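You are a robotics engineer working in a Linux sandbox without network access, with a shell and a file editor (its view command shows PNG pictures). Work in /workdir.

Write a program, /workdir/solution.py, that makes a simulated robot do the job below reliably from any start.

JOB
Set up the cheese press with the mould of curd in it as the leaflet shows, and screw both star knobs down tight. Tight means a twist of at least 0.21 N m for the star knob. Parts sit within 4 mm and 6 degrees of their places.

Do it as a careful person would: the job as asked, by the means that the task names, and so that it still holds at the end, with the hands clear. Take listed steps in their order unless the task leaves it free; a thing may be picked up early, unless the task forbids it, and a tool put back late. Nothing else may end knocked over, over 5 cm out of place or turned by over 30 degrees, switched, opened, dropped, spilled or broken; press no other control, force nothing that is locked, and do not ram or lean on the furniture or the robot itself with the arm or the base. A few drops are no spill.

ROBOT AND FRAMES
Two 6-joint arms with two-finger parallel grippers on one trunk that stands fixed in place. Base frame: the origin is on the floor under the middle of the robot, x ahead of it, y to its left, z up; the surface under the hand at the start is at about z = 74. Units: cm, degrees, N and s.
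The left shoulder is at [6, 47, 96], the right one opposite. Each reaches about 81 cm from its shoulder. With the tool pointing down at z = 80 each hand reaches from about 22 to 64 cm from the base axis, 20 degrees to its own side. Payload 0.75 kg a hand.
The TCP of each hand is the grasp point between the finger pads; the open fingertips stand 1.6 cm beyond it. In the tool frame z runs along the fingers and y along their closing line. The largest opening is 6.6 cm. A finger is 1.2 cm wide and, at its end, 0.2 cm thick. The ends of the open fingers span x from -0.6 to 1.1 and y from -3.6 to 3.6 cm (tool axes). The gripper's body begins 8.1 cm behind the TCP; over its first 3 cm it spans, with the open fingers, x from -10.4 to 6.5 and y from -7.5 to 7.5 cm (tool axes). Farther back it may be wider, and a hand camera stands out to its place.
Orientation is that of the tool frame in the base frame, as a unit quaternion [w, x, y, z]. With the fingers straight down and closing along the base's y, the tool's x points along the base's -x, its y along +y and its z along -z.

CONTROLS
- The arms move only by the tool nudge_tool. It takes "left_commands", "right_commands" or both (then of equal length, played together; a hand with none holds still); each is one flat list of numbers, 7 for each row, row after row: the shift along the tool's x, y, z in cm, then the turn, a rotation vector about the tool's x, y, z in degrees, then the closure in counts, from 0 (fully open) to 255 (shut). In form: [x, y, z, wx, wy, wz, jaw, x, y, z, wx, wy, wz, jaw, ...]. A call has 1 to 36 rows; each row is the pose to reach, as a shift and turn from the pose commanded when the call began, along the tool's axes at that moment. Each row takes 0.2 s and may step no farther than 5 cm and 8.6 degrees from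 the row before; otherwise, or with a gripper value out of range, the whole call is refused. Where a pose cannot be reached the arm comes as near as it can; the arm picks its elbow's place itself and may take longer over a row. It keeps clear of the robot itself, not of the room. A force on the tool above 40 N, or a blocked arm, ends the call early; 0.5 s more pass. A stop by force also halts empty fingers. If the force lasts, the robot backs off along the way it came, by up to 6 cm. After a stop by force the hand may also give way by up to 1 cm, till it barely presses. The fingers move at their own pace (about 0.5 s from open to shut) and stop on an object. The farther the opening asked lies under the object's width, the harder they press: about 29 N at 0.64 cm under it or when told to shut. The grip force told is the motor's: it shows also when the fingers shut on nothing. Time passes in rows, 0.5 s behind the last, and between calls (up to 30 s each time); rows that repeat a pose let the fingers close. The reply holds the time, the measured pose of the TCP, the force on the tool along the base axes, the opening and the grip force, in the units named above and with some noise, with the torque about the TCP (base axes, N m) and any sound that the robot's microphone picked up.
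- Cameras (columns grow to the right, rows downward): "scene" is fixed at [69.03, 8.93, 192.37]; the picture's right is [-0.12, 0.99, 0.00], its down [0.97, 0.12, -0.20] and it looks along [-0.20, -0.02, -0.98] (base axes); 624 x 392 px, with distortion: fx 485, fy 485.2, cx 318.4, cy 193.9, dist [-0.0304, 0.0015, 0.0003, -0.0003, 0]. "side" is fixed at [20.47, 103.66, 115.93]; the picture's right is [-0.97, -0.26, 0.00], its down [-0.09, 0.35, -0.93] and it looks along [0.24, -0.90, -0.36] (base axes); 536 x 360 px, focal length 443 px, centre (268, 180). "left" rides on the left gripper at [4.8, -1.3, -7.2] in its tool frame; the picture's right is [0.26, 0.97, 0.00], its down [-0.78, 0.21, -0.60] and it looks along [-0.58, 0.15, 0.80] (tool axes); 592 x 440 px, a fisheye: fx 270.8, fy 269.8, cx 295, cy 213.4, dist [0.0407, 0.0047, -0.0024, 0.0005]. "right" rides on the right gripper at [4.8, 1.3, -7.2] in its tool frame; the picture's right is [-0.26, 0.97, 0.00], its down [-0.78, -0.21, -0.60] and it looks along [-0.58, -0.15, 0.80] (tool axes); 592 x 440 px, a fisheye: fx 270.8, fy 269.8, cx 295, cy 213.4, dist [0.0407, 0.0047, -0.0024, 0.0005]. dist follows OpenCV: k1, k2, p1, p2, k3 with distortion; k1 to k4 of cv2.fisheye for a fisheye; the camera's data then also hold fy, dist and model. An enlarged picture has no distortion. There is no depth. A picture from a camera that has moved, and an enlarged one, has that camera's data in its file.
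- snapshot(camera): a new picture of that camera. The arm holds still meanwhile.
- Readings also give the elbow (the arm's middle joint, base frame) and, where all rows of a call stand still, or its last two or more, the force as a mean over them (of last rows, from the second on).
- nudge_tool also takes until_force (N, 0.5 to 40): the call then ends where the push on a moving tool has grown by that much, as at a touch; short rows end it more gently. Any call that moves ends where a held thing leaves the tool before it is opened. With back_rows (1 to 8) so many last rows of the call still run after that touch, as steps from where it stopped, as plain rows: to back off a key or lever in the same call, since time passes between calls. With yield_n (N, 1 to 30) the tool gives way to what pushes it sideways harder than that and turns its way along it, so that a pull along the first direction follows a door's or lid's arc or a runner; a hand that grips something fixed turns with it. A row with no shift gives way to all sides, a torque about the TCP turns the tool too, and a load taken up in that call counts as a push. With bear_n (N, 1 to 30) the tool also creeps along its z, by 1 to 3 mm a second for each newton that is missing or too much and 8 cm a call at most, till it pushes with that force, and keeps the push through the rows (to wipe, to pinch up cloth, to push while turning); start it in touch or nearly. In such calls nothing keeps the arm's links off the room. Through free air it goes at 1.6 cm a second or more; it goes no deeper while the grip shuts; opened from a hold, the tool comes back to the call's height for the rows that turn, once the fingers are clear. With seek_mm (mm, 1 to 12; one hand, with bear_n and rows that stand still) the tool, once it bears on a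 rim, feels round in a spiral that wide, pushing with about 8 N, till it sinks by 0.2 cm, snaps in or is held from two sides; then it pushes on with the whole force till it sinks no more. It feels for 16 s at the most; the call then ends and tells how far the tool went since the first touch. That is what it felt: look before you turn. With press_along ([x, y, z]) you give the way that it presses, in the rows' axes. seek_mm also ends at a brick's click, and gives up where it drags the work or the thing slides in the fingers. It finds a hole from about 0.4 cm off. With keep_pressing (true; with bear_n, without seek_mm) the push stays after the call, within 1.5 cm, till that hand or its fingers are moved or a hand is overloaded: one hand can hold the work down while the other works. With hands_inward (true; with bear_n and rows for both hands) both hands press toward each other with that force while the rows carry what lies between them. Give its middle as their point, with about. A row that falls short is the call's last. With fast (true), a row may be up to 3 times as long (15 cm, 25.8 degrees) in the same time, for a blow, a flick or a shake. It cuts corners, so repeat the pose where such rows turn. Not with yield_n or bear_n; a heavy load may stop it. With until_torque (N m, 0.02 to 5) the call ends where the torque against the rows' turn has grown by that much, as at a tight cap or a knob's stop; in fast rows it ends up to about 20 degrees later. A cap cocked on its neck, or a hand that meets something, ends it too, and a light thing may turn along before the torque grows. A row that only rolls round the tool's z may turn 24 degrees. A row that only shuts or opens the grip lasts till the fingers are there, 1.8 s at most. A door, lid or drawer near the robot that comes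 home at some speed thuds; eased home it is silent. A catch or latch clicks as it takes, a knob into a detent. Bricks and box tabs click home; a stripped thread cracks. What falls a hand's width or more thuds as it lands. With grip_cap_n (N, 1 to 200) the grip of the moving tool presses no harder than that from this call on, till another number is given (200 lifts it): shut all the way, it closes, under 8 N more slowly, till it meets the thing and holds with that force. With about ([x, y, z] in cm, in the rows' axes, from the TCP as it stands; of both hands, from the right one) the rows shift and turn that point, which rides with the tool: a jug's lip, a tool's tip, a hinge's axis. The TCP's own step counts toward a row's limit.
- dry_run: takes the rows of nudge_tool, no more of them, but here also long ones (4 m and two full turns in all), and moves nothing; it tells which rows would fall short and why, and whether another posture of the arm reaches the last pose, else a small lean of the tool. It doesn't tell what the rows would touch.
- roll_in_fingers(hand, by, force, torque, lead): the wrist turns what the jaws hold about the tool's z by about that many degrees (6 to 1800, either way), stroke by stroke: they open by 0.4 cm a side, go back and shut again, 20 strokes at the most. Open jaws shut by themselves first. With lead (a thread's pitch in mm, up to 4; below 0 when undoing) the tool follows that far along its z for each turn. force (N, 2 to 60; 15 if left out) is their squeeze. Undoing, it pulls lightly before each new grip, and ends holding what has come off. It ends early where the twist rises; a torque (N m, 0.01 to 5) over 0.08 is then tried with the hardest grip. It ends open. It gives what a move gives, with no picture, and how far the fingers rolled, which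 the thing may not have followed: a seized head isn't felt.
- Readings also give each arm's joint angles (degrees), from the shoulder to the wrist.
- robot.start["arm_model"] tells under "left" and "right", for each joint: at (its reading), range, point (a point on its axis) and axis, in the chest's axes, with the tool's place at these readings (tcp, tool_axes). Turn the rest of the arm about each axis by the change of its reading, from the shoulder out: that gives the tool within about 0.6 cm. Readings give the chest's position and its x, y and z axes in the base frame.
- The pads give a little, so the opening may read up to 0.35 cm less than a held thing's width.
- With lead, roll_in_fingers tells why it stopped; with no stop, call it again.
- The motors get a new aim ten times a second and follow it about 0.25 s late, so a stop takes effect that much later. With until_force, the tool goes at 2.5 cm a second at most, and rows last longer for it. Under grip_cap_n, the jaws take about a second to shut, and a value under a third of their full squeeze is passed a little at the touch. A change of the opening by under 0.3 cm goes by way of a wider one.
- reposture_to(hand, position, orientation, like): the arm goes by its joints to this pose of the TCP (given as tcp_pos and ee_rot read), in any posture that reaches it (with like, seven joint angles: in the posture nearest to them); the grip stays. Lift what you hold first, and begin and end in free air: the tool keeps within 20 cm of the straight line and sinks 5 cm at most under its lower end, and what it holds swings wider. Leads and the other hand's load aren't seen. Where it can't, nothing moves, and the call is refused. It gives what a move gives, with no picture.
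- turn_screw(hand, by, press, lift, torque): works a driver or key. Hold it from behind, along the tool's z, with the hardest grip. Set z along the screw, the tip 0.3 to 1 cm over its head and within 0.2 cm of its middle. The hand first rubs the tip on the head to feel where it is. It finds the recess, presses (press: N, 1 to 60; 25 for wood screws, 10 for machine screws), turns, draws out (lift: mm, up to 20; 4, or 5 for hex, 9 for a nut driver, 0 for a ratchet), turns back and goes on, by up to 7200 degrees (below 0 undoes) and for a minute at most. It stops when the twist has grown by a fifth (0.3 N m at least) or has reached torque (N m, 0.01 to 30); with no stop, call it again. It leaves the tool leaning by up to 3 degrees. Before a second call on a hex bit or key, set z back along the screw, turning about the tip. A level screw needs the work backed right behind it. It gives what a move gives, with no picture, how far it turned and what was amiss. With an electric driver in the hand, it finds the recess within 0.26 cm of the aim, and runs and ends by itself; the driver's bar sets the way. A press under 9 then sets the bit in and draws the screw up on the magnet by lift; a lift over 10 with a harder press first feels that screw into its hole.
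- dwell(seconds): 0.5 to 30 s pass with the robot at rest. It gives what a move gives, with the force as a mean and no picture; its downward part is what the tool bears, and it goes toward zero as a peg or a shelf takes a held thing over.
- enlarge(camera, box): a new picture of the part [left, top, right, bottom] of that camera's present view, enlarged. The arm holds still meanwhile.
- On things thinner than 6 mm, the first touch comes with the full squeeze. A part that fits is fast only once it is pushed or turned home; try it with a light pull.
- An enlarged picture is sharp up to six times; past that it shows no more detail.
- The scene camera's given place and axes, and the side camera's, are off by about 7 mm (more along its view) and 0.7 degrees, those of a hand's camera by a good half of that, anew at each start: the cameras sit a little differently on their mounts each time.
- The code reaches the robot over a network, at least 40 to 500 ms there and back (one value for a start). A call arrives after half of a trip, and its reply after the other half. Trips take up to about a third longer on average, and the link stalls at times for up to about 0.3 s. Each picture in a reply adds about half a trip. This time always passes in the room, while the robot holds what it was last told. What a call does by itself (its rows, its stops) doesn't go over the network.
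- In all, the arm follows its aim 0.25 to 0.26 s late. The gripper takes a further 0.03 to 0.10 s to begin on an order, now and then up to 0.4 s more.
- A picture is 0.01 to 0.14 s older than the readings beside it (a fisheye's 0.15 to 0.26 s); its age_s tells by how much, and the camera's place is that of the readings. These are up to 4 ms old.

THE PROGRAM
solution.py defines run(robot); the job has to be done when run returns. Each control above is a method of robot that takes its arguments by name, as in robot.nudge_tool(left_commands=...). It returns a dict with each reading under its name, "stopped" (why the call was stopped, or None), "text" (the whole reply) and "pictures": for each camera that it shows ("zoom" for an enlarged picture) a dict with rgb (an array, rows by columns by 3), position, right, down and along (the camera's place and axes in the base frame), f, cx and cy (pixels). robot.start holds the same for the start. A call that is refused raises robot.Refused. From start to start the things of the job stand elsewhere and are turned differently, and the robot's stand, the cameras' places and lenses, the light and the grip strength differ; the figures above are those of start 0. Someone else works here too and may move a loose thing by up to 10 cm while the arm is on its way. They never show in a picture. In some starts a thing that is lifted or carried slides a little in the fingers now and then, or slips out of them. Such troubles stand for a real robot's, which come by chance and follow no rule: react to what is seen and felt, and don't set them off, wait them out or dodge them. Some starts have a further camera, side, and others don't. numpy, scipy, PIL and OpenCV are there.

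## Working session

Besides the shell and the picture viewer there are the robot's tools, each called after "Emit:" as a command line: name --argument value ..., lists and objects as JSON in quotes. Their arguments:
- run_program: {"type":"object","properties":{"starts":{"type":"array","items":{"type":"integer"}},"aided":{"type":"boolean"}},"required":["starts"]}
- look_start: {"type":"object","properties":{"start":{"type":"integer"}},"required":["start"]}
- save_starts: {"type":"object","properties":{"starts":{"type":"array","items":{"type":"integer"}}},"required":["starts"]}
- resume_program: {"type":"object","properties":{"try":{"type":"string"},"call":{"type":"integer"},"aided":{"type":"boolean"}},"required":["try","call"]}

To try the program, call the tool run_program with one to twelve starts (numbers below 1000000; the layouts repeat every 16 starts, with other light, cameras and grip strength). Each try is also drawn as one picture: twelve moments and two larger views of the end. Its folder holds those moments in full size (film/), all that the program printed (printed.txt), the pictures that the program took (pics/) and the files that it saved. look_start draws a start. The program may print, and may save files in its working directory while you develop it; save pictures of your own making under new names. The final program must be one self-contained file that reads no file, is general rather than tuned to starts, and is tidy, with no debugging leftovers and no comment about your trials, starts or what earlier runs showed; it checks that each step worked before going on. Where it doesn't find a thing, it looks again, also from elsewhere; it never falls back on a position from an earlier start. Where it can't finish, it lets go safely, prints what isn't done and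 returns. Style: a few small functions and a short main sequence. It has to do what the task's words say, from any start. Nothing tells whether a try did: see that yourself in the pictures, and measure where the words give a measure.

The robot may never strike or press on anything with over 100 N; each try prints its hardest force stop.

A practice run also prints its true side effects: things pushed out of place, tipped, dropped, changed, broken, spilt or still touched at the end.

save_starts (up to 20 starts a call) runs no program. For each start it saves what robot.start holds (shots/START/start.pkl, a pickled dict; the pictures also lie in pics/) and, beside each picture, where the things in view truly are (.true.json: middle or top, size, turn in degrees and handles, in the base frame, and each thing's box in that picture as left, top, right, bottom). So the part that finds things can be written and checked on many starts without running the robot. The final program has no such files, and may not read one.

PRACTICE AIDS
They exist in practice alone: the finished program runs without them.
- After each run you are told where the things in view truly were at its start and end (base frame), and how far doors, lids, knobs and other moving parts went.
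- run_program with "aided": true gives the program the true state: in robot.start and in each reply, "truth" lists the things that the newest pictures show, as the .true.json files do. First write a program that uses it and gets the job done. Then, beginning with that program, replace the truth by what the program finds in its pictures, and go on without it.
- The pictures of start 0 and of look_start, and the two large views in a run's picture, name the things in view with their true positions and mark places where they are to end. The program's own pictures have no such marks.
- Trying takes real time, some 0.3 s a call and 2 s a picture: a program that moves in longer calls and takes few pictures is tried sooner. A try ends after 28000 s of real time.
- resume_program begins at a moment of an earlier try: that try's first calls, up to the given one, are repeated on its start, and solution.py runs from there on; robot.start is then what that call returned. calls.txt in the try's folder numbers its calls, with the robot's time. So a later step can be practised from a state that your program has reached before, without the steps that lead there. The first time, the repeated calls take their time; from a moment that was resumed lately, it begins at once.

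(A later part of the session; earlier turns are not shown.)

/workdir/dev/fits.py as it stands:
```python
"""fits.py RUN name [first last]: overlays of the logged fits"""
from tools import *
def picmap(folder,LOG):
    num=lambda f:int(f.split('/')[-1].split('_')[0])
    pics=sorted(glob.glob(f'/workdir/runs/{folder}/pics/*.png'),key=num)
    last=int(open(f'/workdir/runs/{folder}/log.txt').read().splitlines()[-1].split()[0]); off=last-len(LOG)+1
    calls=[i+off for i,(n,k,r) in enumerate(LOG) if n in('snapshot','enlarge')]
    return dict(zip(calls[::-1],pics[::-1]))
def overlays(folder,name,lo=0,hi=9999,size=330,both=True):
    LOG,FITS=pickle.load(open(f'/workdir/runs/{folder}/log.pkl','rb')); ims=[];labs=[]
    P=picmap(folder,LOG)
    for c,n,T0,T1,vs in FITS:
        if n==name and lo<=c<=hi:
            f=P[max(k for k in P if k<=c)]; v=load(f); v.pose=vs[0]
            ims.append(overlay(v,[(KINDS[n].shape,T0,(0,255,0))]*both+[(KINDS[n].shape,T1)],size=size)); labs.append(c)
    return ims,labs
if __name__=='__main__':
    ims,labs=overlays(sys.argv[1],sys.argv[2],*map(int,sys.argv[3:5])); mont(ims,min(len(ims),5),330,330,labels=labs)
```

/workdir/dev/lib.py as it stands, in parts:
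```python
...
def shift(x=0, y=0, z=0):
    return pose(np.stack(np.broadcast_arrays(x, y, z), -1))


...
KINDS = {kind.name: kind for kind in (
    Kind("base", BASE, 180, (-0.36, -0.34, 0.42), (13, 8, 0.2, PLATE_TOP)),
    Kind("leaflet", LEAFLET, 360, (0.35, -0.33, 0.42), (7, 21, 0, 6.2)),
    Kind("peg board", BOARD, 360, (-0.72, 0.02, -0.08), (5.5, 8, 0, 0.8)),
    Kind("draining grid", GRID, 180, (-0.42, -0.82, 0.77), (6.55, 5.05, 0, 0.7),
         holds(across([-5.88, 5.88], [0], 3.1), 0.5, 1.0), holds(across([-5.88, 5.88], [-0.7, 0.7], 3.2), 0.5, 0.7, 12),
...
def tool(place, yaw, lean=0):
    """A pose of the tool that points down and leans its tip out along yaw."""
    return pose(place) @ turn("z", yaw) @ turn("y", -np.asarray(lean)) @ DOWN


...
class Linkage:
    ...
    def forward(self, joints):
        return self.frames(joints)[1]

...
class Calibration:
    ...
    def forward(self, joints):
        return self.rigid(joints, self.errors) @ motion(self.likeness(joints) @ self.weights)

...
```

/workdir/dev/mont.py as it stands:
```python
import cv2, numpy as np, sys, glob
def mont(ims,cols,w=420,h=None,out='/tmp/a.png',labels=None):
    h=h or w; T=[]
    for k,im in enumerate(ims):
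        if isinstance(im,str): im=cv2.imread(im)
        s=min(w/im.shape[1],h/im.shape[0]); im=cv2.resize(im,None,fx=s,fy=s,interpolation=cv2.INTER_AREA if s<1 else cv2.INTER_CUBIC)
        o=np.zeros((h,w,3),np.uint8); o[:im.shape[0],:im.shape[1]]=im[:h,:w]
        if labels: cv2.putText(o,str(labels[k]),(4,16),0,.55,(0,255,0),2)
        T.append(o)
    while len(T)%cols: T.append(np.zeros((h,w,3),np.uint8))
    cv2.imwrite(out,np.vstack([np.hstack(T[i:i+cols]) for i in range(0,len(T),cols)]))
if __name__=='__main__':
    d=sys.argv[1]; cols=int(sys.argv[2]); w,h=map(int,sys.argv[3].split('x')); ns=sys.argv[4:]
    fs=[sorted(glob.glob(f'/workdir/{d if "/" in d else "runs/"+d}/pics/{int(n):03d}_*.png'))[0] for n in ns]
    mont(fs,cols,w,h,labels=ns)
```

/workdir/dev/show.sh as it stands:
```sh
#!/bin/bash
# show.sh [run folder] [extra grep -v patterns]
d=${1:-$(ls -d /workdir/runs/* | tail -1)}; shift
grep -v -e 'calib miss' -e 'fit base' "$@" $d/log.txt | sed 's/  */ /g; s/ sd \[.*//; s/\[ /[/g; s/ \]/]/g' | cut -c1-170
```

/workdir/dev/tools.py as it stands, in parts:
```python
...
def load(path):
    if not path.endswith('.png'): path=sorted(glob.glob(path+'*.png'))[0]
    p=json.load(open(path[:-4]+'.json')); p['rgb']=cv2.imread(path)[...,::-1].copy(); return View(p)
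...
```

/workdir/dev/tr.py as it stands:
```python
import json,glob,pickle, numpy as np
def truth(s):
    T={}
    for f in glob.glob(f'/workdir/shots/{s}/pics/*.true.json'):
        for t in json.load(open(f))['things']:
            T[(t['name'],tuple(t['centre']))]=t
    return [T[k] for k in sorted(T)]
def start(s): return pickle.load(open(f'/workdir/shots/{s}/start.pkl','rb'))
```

Emit:
run_program --starts '[0,5]' --aided true

```text
start 0: the program ran to its end; ended at 1018 s after 788 calls; force stops 0; side effects: none; picture: runs/017_start0/film.png
truly, at the start (base frame, cm): press base middle [51.7, 9.1, 85.2], turned -95.0 degrees; whey pan middle [39.0, 34.9, 75.2], turned 7.0 degrees; draining grid middle [59.7, 36.3, 76.1], turned -81.0 degrees; cheese mould middle [73.1, -33.5, 77.6], turned -21.0 degrees; follower middle [37.7, -28.2, 76.0], turned -100.0 degrees; pressing block middle [29.5, -9.1, 76.8], turned -40.0 degrees; cross bar middle [42.2, 50.5, 75.0], turned -16.0 degrees; spring middle [39.3, -4.4, 75.6], turned -119.0 degrees; brass washer middle [58.1, -16.8, 76.0], turned -97.0 degrees; spring middle [66.0, 11.5, 75.6], turned -151.0 degrees; brass washer middle [53.1, -16.2, 76.0], turned -97.0 degrees; star knob middle [67.9, -21.1, 75.1], turned 33.0 degrees; star knob middle [37.5, -14.4, 75.1], turned 32.0 degrees; peg board middle [55.6, -17.0, 75.2], turned 173.0 degrees
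truly, at the end (base frame, cm): press base middle [51.7, 9.1, 85.2], turned -95.0 degrees; whey pan middle [51.6, 9.1, 78.3], turned -95.0 degrees; draining grid middle [51.5, 9.0, 79.6], turned -95.0 degrees; cheese mould middle [51.7, 9.0, 81.9], turned 27.0 degrees; follower middle [51.8, 9.0, 85.3], turned -16.0 degrees; pressing block middle [51.8, 9.0, 86.9], turned -16.0 degrees; cross bar middle [51.7, 9.1, 90.7], turned 85.0 degrees; spring middle [50.8, -0.9, 93.3], turned -87.0 degrees; brass washer middle [50.8, -0.9, 95.1], turned -87.0 degrees; spring middle [52.5, 19.0, 93.3], turned 174.0 degrees; brass washer middle [52.5, 19.0, 95.1], turned -40.0 degrees; star knob middle [71.3, -8.3, 75.1], turned 107.0 degrees; star knob middle [69.7, -29.4, 75.1], turned 34.0 degrees; peg board middle [55.4, -17.2, 75.2], turned 174.0 degrees; leaflet middle [83.3, 7.4, 87.3], turned -90.0 degrees
ick
    if room.measure(arm, room.look(arm), thing, *spreads):
       ~~~~~~~~~~~~^^^^^^^^^^^^^^^^^^^^^^^^^^^^^^^^^^^^^^
  File "solution.py", line 1140, in measure
    raise Trouble(f"the {thing.name} is not seen where it should be")
<run_path>.Trouble: the star knob is not seen where it should be

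start 5: the program ran to its end; ended at 989 s after 670 calls; force stops 0; side effects: none; picture: runs/017_start5/film.png
truly, at the start (base frame, cm): press base middle [44.1, -12.1, 85.2], turned 11.0 degrees; whey pan middle [44.2, 9.1, 75.2], turned 40.0 degrees; draining grid middle [61.5, 20.2, 76.1], turned -106.0 degrees; cheese mould middle [47.6, -28.5, 77.6], turned -90.0 degrees; follower middle [40.2, -39.4, 76.0], turned -27.0 degrees; pressing block middle [35.1, -28.6, 76.8], turned -28.0 degrees; cross bar middle [39.7, 30.3, 75.0], turned 137.0 degrees; spring middle [67.1, -24.6, 75.6], turned -26.0 degrees; brass washer middle [57.4, -42.0, 76.0], turned -80.0 degrees; spring middle [70.0, -43.4, 75.6], turned -3.0 degrees; brass washer middle [52.5, -42.9, 76.0], turned -80.0 degrees; star knob middle [30.6, -45.5, 75.1], turned 139.0 degrees; star knob middle [70.0, -49.2, 75.1], turned -158.0 degrees; peg board middle [55.0, -42.9, 75.2], turned -170.0 degrees
truly, at the end (base frame, cm): press base middle [44.1, -12.1, 85.2], turned 11.0 degrees; whey pan middle [44.3, -12.1, 78.3], turned 11.0 degrees; draining grid middle [44.3, -12.1, 79.6], turned -169.0 degrees; cheese mould middle [44.2, -12.1, 81.9], turned -61.0 degrees; follower middle [44.2, -12.0, 85.3], turned -5.0 degrees; pressing block middle [44.2, -12.0, 86.9], turned -17.0 degrees; cross bar middle [44.1, -12.1, 90.7], turned 11.0 degrees; spring middle [54.0, -10.2, 93.3], turned -15.0 degrees; brass washer middle [53.9, -10.3, 95.1], turned -27.0 degrees; spring middle [34.4, -13.9, 93.3], turned 52.0 degrees; brass washer middle [34.4, -13.9, 95.1], turned -40.0 degrees; star knob middle [56.3, -10.2, 79.1], turned -67.0 degrees; star knob middle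 [34.3, -13.9, 96.6], turned 51.0 degrees; folded green t-shirt middle [46.2, 75.5, 77.1], turned -89.0 degrees; folded green t-shirt middle [46.5, 75.9, 75.0], turned -91.0 degrees
m,name)
    ~~~~~~~^^^^^^^^^^^^^^^^^^^^^^^^^^^^^^^^^^^
  File "solution.py", line 1489, in persist
    if step(room, *arguments):
       ~~~~^^^^^^^^^^^^^^^^^^
  File "solution.py", line 1503, in assemble
    raise Trouble(f"the {name} was not found")
<run_path>.Trouble: the star knob was not found
```

```bash
cd /workdir; dev/show.sh runs/017_start0 -e ' fit ' -e moved -e settled -e jaw -e STROKE -e CHECK | cut -c1-200 | head -120
```

```text
 13 survey base(52.2,10.3,74.0,85) leaf(74.1,8.4,74.0,0) boar(56.0,-15.8,74.0,173) grid(60.3,37.5,74.0,99) foll(38.0,-26.9,74.0,0) pan(39.6,36.2,74.0,6) bar(42.9,51.7,74.
 33 PLAN whey pan [39.61 36.18 74.] left lean 0.0 cost 2.19 grip [3.35 -5.36 2.55] to [52.17 10.3 77.1]
 48 TROUBLE no clear way was found
 61 LOWER True [-0.04 -0.04 0.01 0.4 0.16 -0.05]
 65 PUT True
 65 TRUTH [('pan', [38.7, 34.9, 75.2], 7.0, 0)]
 72 survey base(52.2,10.3,74.0,85) leaf(74.1,8.4,74.0,0) boar(56.0,-15.9,74.0,173) grid(60.3,37.5,74.0,98) foll(38.0,-26.9,74.0,0) pan(39.4,35.8,74.0,7) bar(42.9,51.7,74.
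 72 PLAN whey pan [39.39 35.85 74.] left lean 0.0 cost 2.21 grip [3.35 -5.36 2.55] to [52.17 10.3 77.1]
 82 TROUBLE no clear way was found
 97 LOWER True [0.05 -0.17 -0. -0.19 0.02 -0.12]
101 PUT True
101 TRUTH [('pan', [38.7, 35.0, 75.2], 8.0, 0)]
108 survey base(52.2,10.3,74.0,85) leaf(74.1,8.4,74.0,0) boar(56.0,-15.9,74.0,173) grid(60.3,37.5,74.0,98) foll(38.0,-26.9,74.0,0) pan(39.3,36.2,74.0,7) bar(42.9,51.7,74.
108 PLAN whey pan [39.31 36.24 74.] left lean 0.0 cost 2.22 grip [0.35 -5.36 2.55] to [52.17 10.3 77.1]
118 TROUBLE no clear way was found
136 LOWER True [-0. -0. 0.04 0.17 0.14 -0.02]
140 PUT True
140 TRUTH [('pan', [38.7, 35.0, 75.2], 8.0, 0)]
147 survey base(52.2,10.3,74.0,85) leaf(74.1,8.4,74.0,0) boar(56.0,-15.9,74.0,173) grid(60.3,37.5,74.0,98) foll(38.0,-26.9,74.0,0) pan(39.4,36.3,74.0,8) bar(42.9,51.7,74.
147 PLAN whey pan [39.36 36.25 74.] left lean 0.0 cost 2.22 grip [3.35 -5.36 2.55] to [52.17 10.3 77.1]
164 TROUBLE no clear way was found
175 LOWER True [-0.27 0.17 0.08 0.17 0.46 0.04]
179 PUT True
179 TRUTH [('pan', [38.9, 34.8, 75.2], 8.0, 0)]
186 survey base(52.2,10.3,74.0,85) leaf(74.1,8.4,74.0,0) boar(55.9,-15.9,74.0,173) grid(60.3,37.5,74.0,98) foll(38.0,-26.9,74.0,0) pan(39.6,36.1,74.0,8) bar(42.9,51.7,74.
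186 PLAN whey pan [39.58 36.11 74.] left lean 0.0 cost 2.21 grip [3.35 -5.36 2.55] to [52.17 10.3 77.1]
196 TROUBLE no clear way was found
207 LOWER True [0.13 -0.06 0.37 -0.02 -0.18 0.11]
211 PUT True
211 TRUTH [('pan', [38.7, 34.9, 75.2], 8.0, 0)]
218 survey base(52.2,10.3,74.0,85) leaf(74.1,8.4,74.0,0) boar(56.0,-15.8,74.0,173) grid(60.3,37.5,74.0,98) foll(38.0,-26.9,74.0,0) pan(39.3,36.2,74.0,8) bar(42.9,51.7,74.
218 PLAN whey pan [39.34 36.17 74.] left lean 0.0 cost 2.22 grip [3.35 -5.36 2.55] to [52.17 10.3 77.1]
228 TROUBLE no clear way was found
242 LOWER True [-0.1 0. 0.33 0.18 0.36 0.26]
246 PUT True
246 TRUTH [('pan', [38.0, 34.8, 75.2], 8.0, 0)]
253 survey base(52.2,10.3,74.0,85) leaf(74.1,8.4,74.0,0) boar(56.0,-15.9,74.0,173) grid(60.3,37.5,74.0,98) foll(38.0,-26.9,74.0,0) pan(38.6,36.1,74.0,8) bar(42.9,51.7,74.
253 PLAN whey pan [38.63 36.07 74.] left lean 0.0 cost 2.25 grip [0.35 -5.36 2.55] to [52.17 10.3 77.1]
272 LOWER True [-0.08 0.02 -0. 0.2 0.01 -0.33]
276 PUT True
276 TRUTH [('base', [51.7, 9.1, 85.2], -95.0, 0), ('pan', [51.7, 9.1, 78.3], -94.0, 0)]
276 PLAN draining grid [60.34 37.46 74.] left lean 30.0 cost 35.14 grip [-5.88 1.45 3.8] to [52.17 10.3 77.5]
299 LOWER True [-0.15 0.07 -0.11 0.31 0.42 -0.19]
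303 PUT True
303 TRUTH [('base', [51.7, 9.1, 85.2], -95.0, 0), ('pan', [51.6, 9.2, 78.3], -95.0, 0), ('grid', [51.8, 9.1, 79.6], -95.0, 0)]
303 PLAN mould [73.33 -32.45 74.] right lean 45.0 cost 42.02 grip [-0.32 3.95 7.36] to [52.17 10.3 78.3]
331 LOWER True [-0.03 0. 0.13 -0.16 -0.03 0.4]
335 PUT True
335 TRUTH [('base', [51.7, 9.1, 85.2], -95.0, 0), ('pan', [51.6, 9.1, 78.3], -95.0, 0), ('grid', [51.5, 9.0, 79.6], -95.0, 0), ('mould', [51.6, 9.0, 81.9], 27.0, 0)]
335 PLAN follower [37.98 -26.92 74.] right lean 60.0 cost 32.47 grip [-0.26 0.45 3.7] to [52.17 10.3 83.3]
355 LOWER True [-0.14 -0.06 -0.13 -0.22 0.18 -0.13]
359 PUT True
359 TRUTH [('base', [51.7, 9.1, 85.2], -95.0, 0), ('pan', [51.6, 9.1, 78.3], -95.0, 0), ('grid', [51.5, 9.0, 79.6], -95.0, 0), ('mould', [51.6, 9.0, 81.9], 27.0, 0), ('fo
359 PLAN pressing block [29.95 -7.81 74.] left lean 10.0 cost 5.75 grip [0. 0.45 4.73] to [52.17 10.3 84.1]
403 LOWER True [-0.21 0.16 0.11 0.4 0.33 -0.16]
408 PUT True
408 TRUTH [('base', [51.7, 9.1, 85.2], -95.0, 0), ('pan', [51.6, 9.1, 78.3], -95.0, 0), ('grid', [51.5, 9.0, 79.6], -95.0, 0), ('mould', [51.7, 9.0, 81.9], 27.0, 0), ('fo
408 PLAN cross bar [42.87 51.74 74.] left lean 15.0 cost 10.4 grip [-6.57 0. 2.08] to [52.17 10.3 89.75]
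445 LOWER True [-0.12 0.04 -0.08 0. 0.2 -0.09]
449 PUT True
449 TRUTH [('base', [51.7, 9.1, 85.2], -95.0, 0), ('grid', [51.5, 9.0, 79.6], -95.0, 0), ('mould', [51.7, 9.0, 81.9], 27.0, 0), ('follower', [51.8, 9.0, 85.3], -16.0, 0),
449 PLAN spring [39.66 -3.18 74.] left lean 35.0 cost 18.65 grip [0. 0.17 3.06] to [51.21 0.36 91.75]
486 stirred [51.13 0.46 99.01]
489 LOWER True [0.04 0.13 0.07 0.29 0.18 0.32]
494 PUT True
494 TRUTH [('spring', [50.9, -1.0, 93.4], -87.0, 0)]
494 PLAN spring [66.53 12.68 74.] left lean 45.0 cost 84.9 grip [-0.16 0.28 3.01] to [53.07 20.32 91.75]
522 LOWER True [-0.12 0.01 -0.19 0.4 0.66 -0.19]
527 PUT True
527 TRUTH [('spring', [52.6, 19.1, 93.4], 174.0, 0)]
527 PLAN washer [58.46 -15.7 75.8] right lean 30.0 cost 16.03 grip [-0.82 -0.22 1.03] to [51.24 0.32 94.95]
556 LOWER True [0.02 -0.03 -0.41 -0.32 0.12 0.15]
561 PUT True
561 TRUTH [('spring', [50.9, -1.0, 93.4], -87.0, 0), ('washer', [50.9, -0.8, 95.2], -87.0, 0)]
561 PLAN washer [53.49 -15.07 75.8] right lean 0.0 cost 0.74 grip [-0.35 0. 1.35] to [31. 0. 74.4]
586 LOWER True [0.04 0.06 0.01 0.3 0.09 0.32]
591 PUT True
591 TRUTH [('washer', [30.5, -1.3, 74.2], -68.0, 0)]
591 TROUBLE no way was found to bring the washer to its place
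599 survey base(52.1,10.3,74.0,85) grid(52.1,10.3,77.5,85) foll(52.1,10.3,83.3,85) pan(52.1,10.3,77.1,-95) bar(52.1,10.3,89.8,-95) moul(52.1,10.3,78.3,55) bloc(52.1,10.3,
599 PLAN washer [31. -0.12 74.] left lean 0.0 cost 12.57 grip [-0.3 0.17 1.75] to [52.96 20.25 94.95]
629 LOWER True [-0. 0.12 0.34 0.55 -0.04 -0.12]
634 PUT True
634 TRUTH [('spring', [52.5, 19.0, 93.3], 174.0, 0), ('washer', [52.5, 19.0, 95.1], -40.0, 0)]
634 PLAN star knob [68.24 -19.95 74.] right lean 35.0 cost 20.88 grip [-0.29 0. 2.62] to [51.24 0.32 96.05]
669 LOWER True [-0.12 -0.08 -0.59 -0.43 0.71 0.05]
670 stirred [50.91 0.17 99.27]
672 TEXT heard: thud
676 TROUBLE the star knob is not seen where it should be
683 survey base(52.1,10.3,74.0,85) grid(52.1,10.3,77.5,85) foll(52.1,10.3,83.3,85) pan(52.1,10.3,77.1,-95) bar(52.1,10.3,89.8,-95) moul(52.1,10.3,78.3,55) bloc(52.1,10.3,
683 PLAN star knob [37.86 -13.17 74.] right lean 35.0 cost 20.18 grip [-0.14 0.25 2.62] to [51.24 0.32 96.05]
709 LOWER True [-0.14 0.01 -0.49 -0.32 0.52 0.29]
710 stirred [51.24 -0.28 99.26]
713 TEXT heard: thud
716 TROUBLE the star knob is not seen where it should be
723 survey base(52.1,10.1,74.0,85) grid(52.1,10.1,77.5,85) foll(52.1,10.1,83.3,85) pan(52.1,10.1,77.1,-95) bar(52.1,10.1,89.8,-95) moul(52.1,10.1,78.3,55) bloc(52.1,10.1,
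723 PLAN star knob [69.99 -28.02 74.] right lean 35.0 cost 18.46 grip [-0.29 0. 2.62] to [51.23 0.17 96.05]
728 TROUBLE the star knob is not seen where it should be
735 survey base(52.1,10.1,74.0,85) grid(52.1,10.1,77.5,85) foll(52.1,10.1,83.3,85) pan(52.1,10.1,77.1,-95) bar(52.1,10.1,89.8,-95) moul(52.1,10.1,78.3,55) bloc(52.1,10.1,
735 PLAN star knob [69.99 -28.02 74.] right lean 35.0 cost 18.46 grip [-0.29 0. 2.62] to [51.23 0.17 96.05]
740 TROUBLE the star knob is not seen where it should be
747 survey base(52.1,10.1,74.0,85) grid(52.1,10.1,77.5,85) foll(52.1,10.1,83.3,85) pan(52.1,10.1,77.1,-95) bar(52.1,10.1,89.8,-95) moul(52.1,10.1,78.3,55) bloc(52.1,10.1,
747 PLAN star knob [69.99 -28.02 74.] right lean 35.0 cost 18.46 grip [-0.29 0. 2.62] to [51.23 0.17 96.05]
752 TROUBLE the star knob is not seen where it should be
759 survey base(52.1,10.1,74.0,85) grid(52.1,10.1,77.5,85) foll(52.1,10.1,83.3,85) pan(52.1,10.1,77.1,-95) bar(52.1,10.1,89.8,-95) moul(52.1,10.1,78.3,55) bloc(52.1,10.1,
759 PLAN star knob [69.99 -28.02 74.] right lean 35.0 cost 18.46 grip [-0.29 0. 2.62] to [51.23 0.17 96.05]
764 TROUBLE the star knob is not seen where it should be
771 survey base(52.1,10.1,74.0,85) grid(52.1,10.1,77.5,85) foll(52.1,10.1,83.3,85) pan(52.1,10.1,77.1,-95) bar(52.1,10.1,89.8,-95) moul(52.1,10.1,78.3,55) bloc(52.1,10.1,
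771 PLAN star knob [69.99 -28.02 74.] right lean 35.0 cost 18.46 grip [-0.29 0. 2.62] to [51.23 0.17 96.05]
776 TROUBLE the star knob is not seen where it should be
783 survey base(52.1,10.1,74.0,85) grid(52.1,10.1,77.5,85) foll(52.1,10.1,83.3,85) pan(52.1,10.1,77.1,-95) bar(52.1,10.1,89.8,-95) moul(52.1,10.1,78.3,55) bloc(52.1,10.1,
783 PLAN star knob [69.99 -28.02 74.] right lean 35.0 cost 18.46 grip [-0.29 0. 2.62] to [51.23 0.17 96.05]
788 TROUBLE the star knob is not seen where it should be
788 Traceback (most recent call last):
 File "solution.py", line 1575, in run
 try: main(robot)
 ~~~~^^^^^^^
 File "solution.py", line 1587, in main
 persist(room,assemble,name,seat,seats[-1]); checkpoint(room,name)
 ~~~~~~~^^^^^^^^^^^^^^^^^^^^^^^^^^^^^^^^^^^
```

View /workdir/runs/017_start0/film.png

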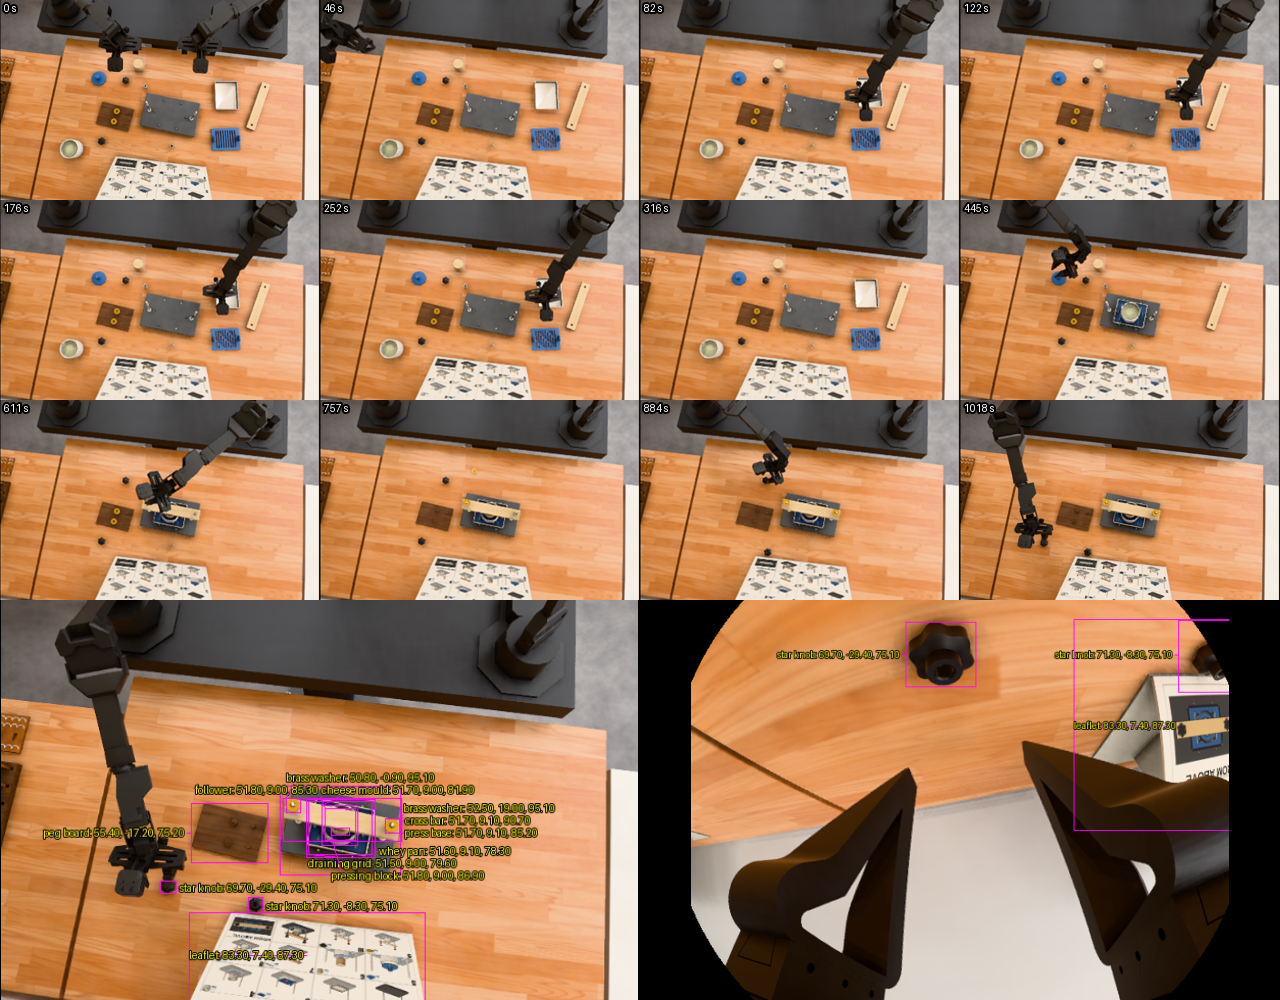

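```bash
cd /workdir && grep -E '^6(3[4-9]|[4-6][0-9]|7[0-6]) ' runs/017_start0/log.txt | sed 's/  */ /g; s/\[ /[/g' | cut -c1-190; python3 dev/fits.py 017_start0 'star knob' 634 716
```

```text
634 fit washer match 0.78 n 130 moved [-0.11 -0.1 -0.15 0.18 0.99 -0.7 ] sd [0.01 0. 0.02 0.35 0.32 0.74]
634 fit washer match 0.8 n 128 moved [-0.11 -0.1 -0.16 0.19 1.46 -2.48] sd [0.01 0. 0.02 0.4 0.36 0.95]
634 PUT True
634 TRUTH [('spring', [52.5, 19.0, 93.3], 174.0, 0), ('washer', [52.5, 19.0, 95.1], -40.0, 0)]
634 CHECKPOINT 634 washer
634 PLAN star knob [68.24 -19.95 74. ] right lean 35.0 cost 20.88 grip [-0.29 0. 2.62] to [51.24 0.32 96.05]
635 jaw 4.7 -> 4.68
639 calib miss [0.01 0.01 0.01 0.08 -0.07 -0.01] left [0. 0. 0. 0.03 -0.02 -0. ] noise [0.05 0.1 ]
640 fit star knob match 0.72 n 188 moved [-0.14 0.02 0.2 0. 0. -0.46] sd [0.01 0. 0.01 0. 0. 0.14]
640 fit star knob match 0.73 n 188 moved [-0.14 0.02 0.2 0. 0. -0.42] sd [0.01 0. 0.01 0. 0. 0.14]
641 moved [-0.3 -0.24 -0.56 -0.32 0.72 -0.38] F [-1.2, -0.8, 1.4]
642 moved [0.04 -0.03 0.1 -0.05 -0.12 0.06] F [-1.5, -0.2, 1.3]
642 settled [0.04 -0.03 0.1 -0.05 -0.12 0.06]
643 moved [0.12 -0.06 0.05 -0.06 -0.26 -0.11] F [-4.0, -3.0, 2.5]
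644 settled [0.05 0.03 0.04 -0.11 -0.18 -0.05]
645 jaw 0 -> 3.19
646 moved [-0.08 -0.09 -0.02 -0.36 0.14 0.12] F [-1.9, 0.0, -2.5]
648 calib miss [0.06 0.02 0.02 0.1 0.08 -0. ] left [0.03 0.01 0.01 0.07 0.04 -0. ] noise [0.06 0.13]
649 fit star knob match 0.7 n 181 moved [0.03 0.03 0.06 0.01 -0.32 -0.07] sd [0.01 0. 0.01 0.12 0.11 0.25]
649 fit star knob match 0.73 n 183 moved [0.03 0.03 0.06 0.04 -0.3 0.01] sd [0.01 0. 0.01 0.11 0.11 0.24]
652 fit base match 0.76 n 102 moved [-0.07 -0.04 0. 0. 0. -0.19] sd [0.03 0.01 0. 0. 0. 0.09]
652 fit base match 0.76 n 102 moved [0.03 -0.01 -0. -0.06 0.04 -0.04] sd [0.03 0.04 0.04 0.07 0.06 0.06]
652 calib miss [-0.03 0.03 -0.05 0.03 -0.21 0. ] left [-0.01 0.01 -0.01 0.01 -0.04 0. ] noise [0.05 0.09]
653 fit star knob match 0.67 n 182 moved [0.01 0.03 0.03 0.08 -0.28 0.04] sd [0.01 0. 0.01 0.12 0.12 0.24]
653 fit star knob match 0.69 n 182 moved [0. 0.03 0.04 0.14 -0.32 0.07] sd [0.01 0. 0.01 0.12 0.12 0.25]
654 moved [-0.1 0.08 -0.65 -0.13 0.26 0.08] F [9.5, 8.0, 2.1]
655 moved [-0.15 0.05 0.1 0.01 -0.03 0.25] F [1.0, 0.7, 1.9]
658 moved [0.11 -0.05 0.04 0.25 -0.07 -0.36] F [0.1, -0.1, -2.3]
661 settled [0.06 -0.09 -0.27 0.03 0.34 -0.49]
663 fit base match 0.71 n 79 moved [-0.09 -0.02 0. 0. 0. -0.11] sd [0.04 0.01 0. 0. 0. 0.09]
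663 fit base match 0.74 n 79 moved [0.07 0. -0.02 -0.07 0.1 -0. ] sd [0.03 0.04 0.04 0.07 0.06 0.06]
663 calib miss [0.03 0.02 -0.03 0.09 -0.01 0.05] left [0.01 0.01 -0.02 0.03 -0.01 0.02] noise [0.05 0.09]
664 fit star knob match 0.68 n 184 moved [0.02 0.02 0.07 0.03 -0.3 -0.02] sd [0.01 0. 0.01 0.12 0.12 0.23]
664 fit star knob match 0.71 n 183 moved [0.01 0.02 0.08 0.05 -0.4 0.01] sd [0.01 0. 0.01 0.12 0.12 0.23]
665 moved [-0.07 0.14 0.21 0.17 -0.07 0.34] F [2.7, 2.4, 2.7]
667 moved [-0.04 0.08 -0.32 -0.17 0.33 -0.07] F [-0.4, -0.2, -2.9]
668 moved [-0.04 0.04 0.24 0.12 -0.38 0.24] F [-9.5, -7.8, -3.2]
668 settled [-0.04 0.04 0.24 0.12 -0.38 0.24]
669 moved [-0.12 -0.08 -0.99 -0.43 0.71 0.05] F [9.3, 7.5, 3.9]
669 LOWER True [-0.12 -0.08 -0.59 -0.43 0.71 0.05]
670 stirred [50.91 0.17 99.27]
672 TEXT heard: thud
672 jaw 4.7 -> 4.66
673 moved [0.09 -0.08 0.14 0.1 -0.4 -0.41] F [-0.9, -1.8, 0.4]
675 fit base match 0.68 n 23 moved [-0.05 -0.02 0. 0. 0. -0.01] sd [0.07 0.08 0. 0. 0. 0.46]
675 fit base match 0.69 n 23 moved [0.01 0.03 -0.06 -0.04 -0.05 -0.03] sd [0.05 0.14 0.05 0.11 0.1 0.1 ]
675 calib miss [0.07 0.02 -0.03 0. 0.03 0.15] left [0.04 0.01 -0.01 0. 0.01 0.05] noise [0.1 0.13]
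676 fit star knob match 0.32 n 182 moved [0.1 0.27 0.07 0.01 0.46 0.16] sd [0.02 0.01 0.01 0.21 0.19 0.23]
676 fit star knob match 0.35 n 156 moved [1.74 0.54 -0.9 4.47 -3.46 -1.42] sd [0.02 0.01 0.01 0.27 0.21 0.2 ]
676 TROUBLE the star knob is not seen where it should be
```

View /tmp/a.png

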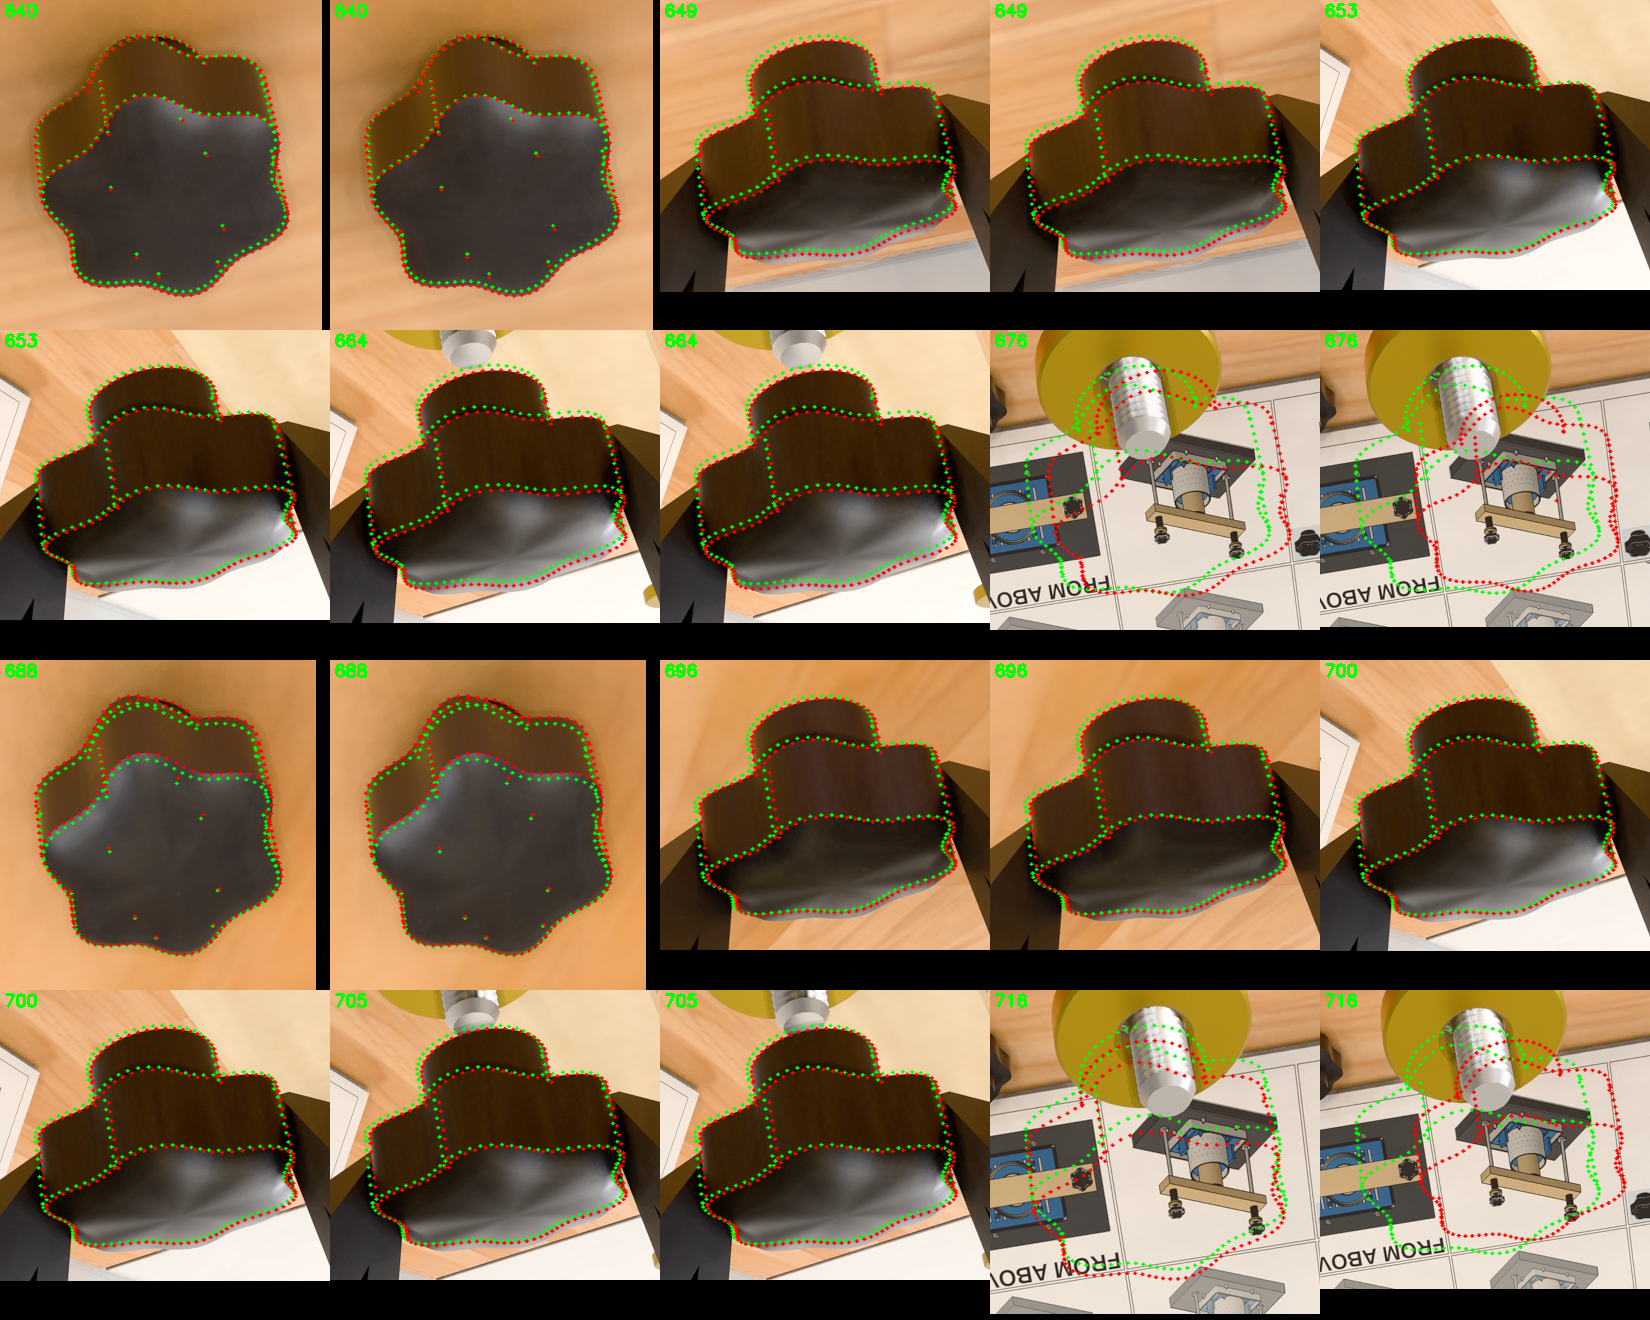

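```bash
cd /workdir && dev/show.sh runs/017_start5 -e ' fit ' -e moved -e settled -e jaw -e CHECK -e TRUTH| cut -c1-140 | head -90; cat > dev/st.py <<'E'
from tools import *
import lib
def state(folder,call):
    class U(pickle.Unpickler):
        def persistent_load(s,p): return None if p[0] in('robot','map') else KINDS[p[1]] if p[0]=='kind' else KINDS[p[1]].shape if p[0]=='shape' else getattr(lib,p[1])
    return U(open(f'/workdir/runs/{folder}/state{call}.pkl','rb')).load()[0]
def calls(folder):
    LOG,_=pickle.load(open(f'/workdir/runs/{folder}/log.pkl','rb')); last=int([l for l in open(f'/workdir/runs/{folder}/log.txt')][-1].split()[0]); off=last-len(LOG)+1
    return {i+off:e for i,e in enumerate(LOG)}
def joints(r,side): return np.delete(r[side+'_joint angles'],2)
E
cd dev && python3 - <<'E'
from st import *
room=state('017_start0',634); a=room.arms[1]; C=calls('017_start0')
g=inv(tool((0,0,0),0,35)@shift(-.35,0,-1.0))@shift(z=-1.6)
for c in list(range(664,674))+list(range(705,714)):
    n,k,r=C[c]
    if n=='nudge_tool':
        T=a.calibration.forward(joints(r,'right')); p=T@np.array([.35,0,1.0,1]); print(c,len(k['right_commands'])//7,p[:3]-[51.2,.3,97.65],joints(r,'right'),r['right_contact_force'])
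E
```

```text
 13 survey base(44.4,-12.4,74.0,11) leaf(74.7,-6.9,74.0,-4) boar(55.3,-43.3,74.0,-170) grid(61.7,20.1,74.0,74) foll(40.4,-39.8,74.0,0) pan(4
 33 PLAN whey pan [44.36 8.95 74.] left lean 0.0 cost 0.59 grip [6.85 2.15 2.55] to [31. 4. 74.]
 66 LOWER True [-0.14 -0.03 0.22 0.06 0.23 -0.11]
 70 PUT True
 70 PLAN whey pan [30.89 3.98 73.81] right lean 0.0 cost 0.84 grip [3.35 -5.36 2.55] to [44.35 -12.43 77.1]
 75 TROUBLE the whey pan is not seen where it should be
 82 survey base(44.4,-12.4,74.0,11) leaf(74.7,-6.9,74.0,-4) boar(55.3,-43.3,74.0,-170) grid(61.7,20.1,74.0,74) foll(40.4,-39.8,74.0,0) pan(2
 82 PLAN whey pan [25.96 2.92 74.] right lean 0.0 cost 0.95 grip [3.35 -5.36 2.55] to [44.35 -12.43 77.1]
107 LOWER True [-0.01 0.1 -0.12 0.05 -0.12 0.09]
111 PUT True
111 PLAN draining grid [61.72 20.13 74.] left lean 30.0 cost 42.23 grip [-5.88 1.45 3.8] to [44.33 -12.31 77.5]
134 LOWER True [-0.09 0.12 -0.26 0.56 0.16 -0.4]
138 PUT True
138 PLAN mould [47.87 -28.88 74.] right lean 0.0 cost 0.63 grip [-3.91 -0.68 7.35] to [44.33 -12.31 78.3]
165 LOWER True [-0.11 0. -0.04 0.05 0.44 -0.07]
169 PUT True
169 PLAN follower [40.41 -39.75 74.] right lean 0.0 cost 1.42 grip [-0.25 -0.25 3.8] to [44.33 -12.31 83.3]
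196 LOWER True [-0.09 0.01 -0.11 -0.16 0.19 -0.25]
200 PUT True
200 PLAN pressing block [35.29 -28.95 74.] right lean 0.0 cost 1.37 grip [-0.18 -0.3 4.8] to [44.33 -12.31 84.1]
230 LOWER True [-0.05 0.03 0.2 -0.11 -0.06 0.04]
235 PUT True
235 PLAN cross bar [39.86 30.22 74.] left lean 0.0 cost 1.32 grip [-6.35 0. 2.2] to [31. 4. 74.]
256 LOWER True [-0.24 0.35 -0.11 0.63 0.19 -0.01]
260 PUT False
260 PLAN cross bar [31.23 3.66 74.23] right lean 0.0 cost 0.88 grip [-3.65 0. 2.2] to [44.33 -12.31 89.75]
282 stirred [40.33 -13.05 99.02]
282 LOWER False [0.18 -0.17 -7.24 -0.89 0.6 -0.38]
290 LOWER True [-0.07 -0.04 -0.05 -0.25 0.22 0.]
294 PUT True
294 PLAN spring [70.39 -43.74 74.] right lean 25.0 cost 14.45 grip [-0.02 0. 3.07] to [34.39 -14.29 91.75]
327 LOWER True [-0.03 -0.13 0.15 -0.21 -0.01 0.06]
332 PUT True
332 PLAN spring [67.49 -24.97 74.] right lean 25.0 cost 15.13 grip [-0.02 -0.01 3.07] to [54.12 -10.5 91.75]
377 LOWER True [-0.03 0.01 0.27 0.28 0.09 -0.15]
382 PUT True
382 PLAN washer [52.79 -43.3 75.8] right lean 0.0 cost 1.1 grip [0.34 0.09 1.35] to [34.48 -14.24 94.95]
405 LOWER True [0.02 -0.08 0.2 -0.17 -0.25 0.19]
410 PUT True
410 PLAN washer [57.72 -42.43 75.8] right lean 20.0 cost 11.41 grip [-0.05 0. 1.4] to [54.12 -10.5 94.95]
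450 stirred [53.76 -10.44 98.24]
450 LOWER False [0.3 -0.1 -1.71 -0.3 0.77 -0.54]
456 stirred [53.9 -10.6 98.1]
456 LOWER False [0.16 0.05 -1.59 -0.66 0.64 -0.22]
467 stirred [53.69 -10.36 98.41]
467 LOWER False [0.37 -0.19 -1.89 -0.73 0.72 -0.5]
482 LOWER True [-0.01 -0.02 0.05 -0.05 0.42 -0.24]
487 PUT True
487 PLAN star knob [70.28 -49.54 74.] right lean 25.0 cost 14.41 grip [-0.05 0.09 2.65] to [34.48 -14.24 96.05]
518 LOWER True [-0.06 -0.11 -0.43 -0.69 0.35 0.03]
519 stirred [34.51 -14.28 99.23]
525 PUT True
536 STROKE right 92 159.96 22.48 3.2 0.06 [-0.12 -0.04 0.18]
541 STROKE right 92 180.0 22.43 3.18 0.08 [-0.08 0.01 0.07]
546 STROKE right 92 180.09 22.36 3.17 0.03 [-0.04 -0.01 0.04]
551 STROKE right 92 179.8 22.3 3.15 0.04 [-0.07 -0.04 -0.03]
556 STROKE right 92 180.0 22.24 3.16 0.04 [-0.12 0.02 -0.01]
561 STROKE right 92 180.2 22.18 3.16 0.04 [-0.1 0.04 0.11]
566 STROKE right 92 180.1 22.11 3.17 0.04 [-0.12 0.03 0.04]
573 STROKE right 92 179.83 22.05 3.16 0.05 [-0.05 -0.12 0.34]
580 STROKE right 92 180.0 21.99 3.16 0.04 [-0.11 -0.08 0.3]
582 PLAN star knob [30.78 -45.98 74.] right lean 25.0 cost 15.89 grip [-0.05 0.09 2.65] to [54.12 -10.5 96.05]
620 LOWER True [0.01 0.06 -0.56 -0.3 0.45 -0.]
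621 stirred [53.86 -10.49 99.41]
623 TEXT heard: thud
627 TROUBLE the star knob is not seen where it should be
634 survey base(44.3,-12.2,74.0,11) grid(44.3,-12.2,77.5,11) foll(44.3,-12.2,83.3,26) pan(44.3,-12.2,77.1,11) bar(44.3,-12.2,89.8,11) moul(4
634 TROUBLE the star knob was not found
640 survey base(44.3,-12.2,74.0,11) grid(44.3,-12.2,77.5,11) foll(44.3,-12.2,83.3,26) pan(44.3,-12.2,77.1,11) bar(44.3,-12.2,89.8,11) moul(4
640 TROUBLE no way was found to bring the star knob to its place
646 survey base(44.3,-12.2,74.0,11) grid(44.3,-12.2,77.5,11) foll(44.3,-12.2,83.3,26) pan(44.3,-12.2,77.1,11) bar(44.3,-12.2,89.8,11) moul(4
646 TROUBLE the star knob was not found
652 survey base(44.3,-12.2,74.0,11) grid(44.3,-12.2,77.5,11) foll(44.3,-12.2,83.3,26) pan(44.3,-12.2,77.1,11) bar(44.3,-12.2,89.8,11) moul(4
652 TROUBLE the star knob was not found
658 survey base(44.3,-12.2,74.0,11) grid(44.3,-12.2,77.5,11) foll(44.3,-12.2,83.3,26) pan(44.3,-12.2,77.1,11) bar(44.3,-12.2,89.8,11) moul(4
658 TROUBLE no way was found to bring the star knob to its place
664 survey base(44.3,-12.2,74.0,11) grid(44.3,-12.2,77.5,11) foll(44.3,-12.2,83.3,26) pan(44.3,-12.2,77.1,11) bar(44.3,-12.2,89.8,11) moul(4
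664 TROUBLE the star knob was not found
670 survey base(44.3,-12.2,74.0,11) grid(44.3,-12.2,77.5,11) foll(44.3,-12.2,83.3,26) pan(44.3,-12.2,77.1,11) bar(44.3,-12.2,89.8,11) moul(4
670 TROUBLE the star knob was not found
670 Traceback (most recent call last):
 File "solution.py", line 1575, in run
 try: main(robot)
 ~~~~^^^^^^^
 File "solution.py", line 1587, in main
 persist(room,assemble,name,seat,seats[-1]); checkpoint(room,name)
 ~~~~~~~^^^^^^^^^^^^^^^^^^^^^^^^^^^^^^^^^^^
 File "solution.py", line 1489, in persist
 if step(room, *arguments):
 ~~~~^^^^^^^^^^^^^^^^^^
665 2 [ 0.154 -0.172  0.681] [ 41.8  43.6  42.4  14.   66.7 -32.2] [2.7, 2.4, 2.7]
666 2 [ 0.15  -0.16   0.336] [ 41.8  44.   42.2  14.   66.9 -31.9] [-9.2, -8.7, -2.1]
667 3 [ 0.109 -0.119  1.216] [ 41.8  43.3  42.1  14.2  66.9 -32.6] [-0.4, -0.2, -2.9]
668 2 [ 0.128 -0.079  0.655] [ 41.8  44.   41.7  14.2  67.2 -32.1] [-9.5, -7.8, -3.2]
669 4 [0.185 0.03  0.439] [ 41.9  43.1  44.1  14.4  64.7 -33.2] [9.3, 7.5, 3.9]
670 22 [-0.154  0.158  0.555] [ 42.2  42.5  45.   14.4  64.3 -33.2] [2.5, 1.2, 0.2]
671 17 [ 0.269 -0.168  0.546] [ 54.5  47.2  36.7 -30.5  72.   50.7] [-5.9, -8.7, 3.1]
672 2 [ 0.186 -0.087 -0.307] [ 54.6  47.9  36.8 -30.5  72.   50.8] [-1.1, -1.4, 0.3]
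673 4 [ 0.091 -0.004  2.494] [ 54.6  50.9  25.5 -29.1  79.7  46.7] [-0.9, -1.8, 0.4]
706 2 [-0.005 -0.007  1.238] [ 42.1  43.   42.6  13.7  66.4 -31.8] [6.7, 6.2, 1.3]
707 2 [-0.049 -0.004  1.291] [ 42.1  42.9  42.7  13.8  66.4 -31.9] [8.9, 8.9, 2.1]
708 2 [ 0.068 -0.16   1.344] [ 41.9  42.8  42.8  13.9  66.4 -32.1] [8.1, 6.2, 0.8]
709 4 [ 0.213 -0.148  0.524] [ 41.8  42.4  45.3  14.4  63.9 -32.9] [7.5, 7.4, 4.8]
710 22 [ 0.159 -0.267  0.611] [ 41.6  41.7  46.6  15.1  63.1 -33.4] [4.1, 3.4, 0.6]
711 17 [ 0.275 -0.297  0.664] [ 54.5  46.8  37.3 -30.8  71.8  51.1] [-6.4, -9.2, 2.1]
712 2 [ 0.232 -0.364 -0.294] [ 54.5  47.9  36.7 -30.7  72.6  51. ] [-6.9, -11.1, -2.2]
713 4 [ 0.089 -0.223  2.653] [ 54.6  50.4  26.2 -29.5  79.7  47.1] [-6.4, -9.6, -3.3]
```

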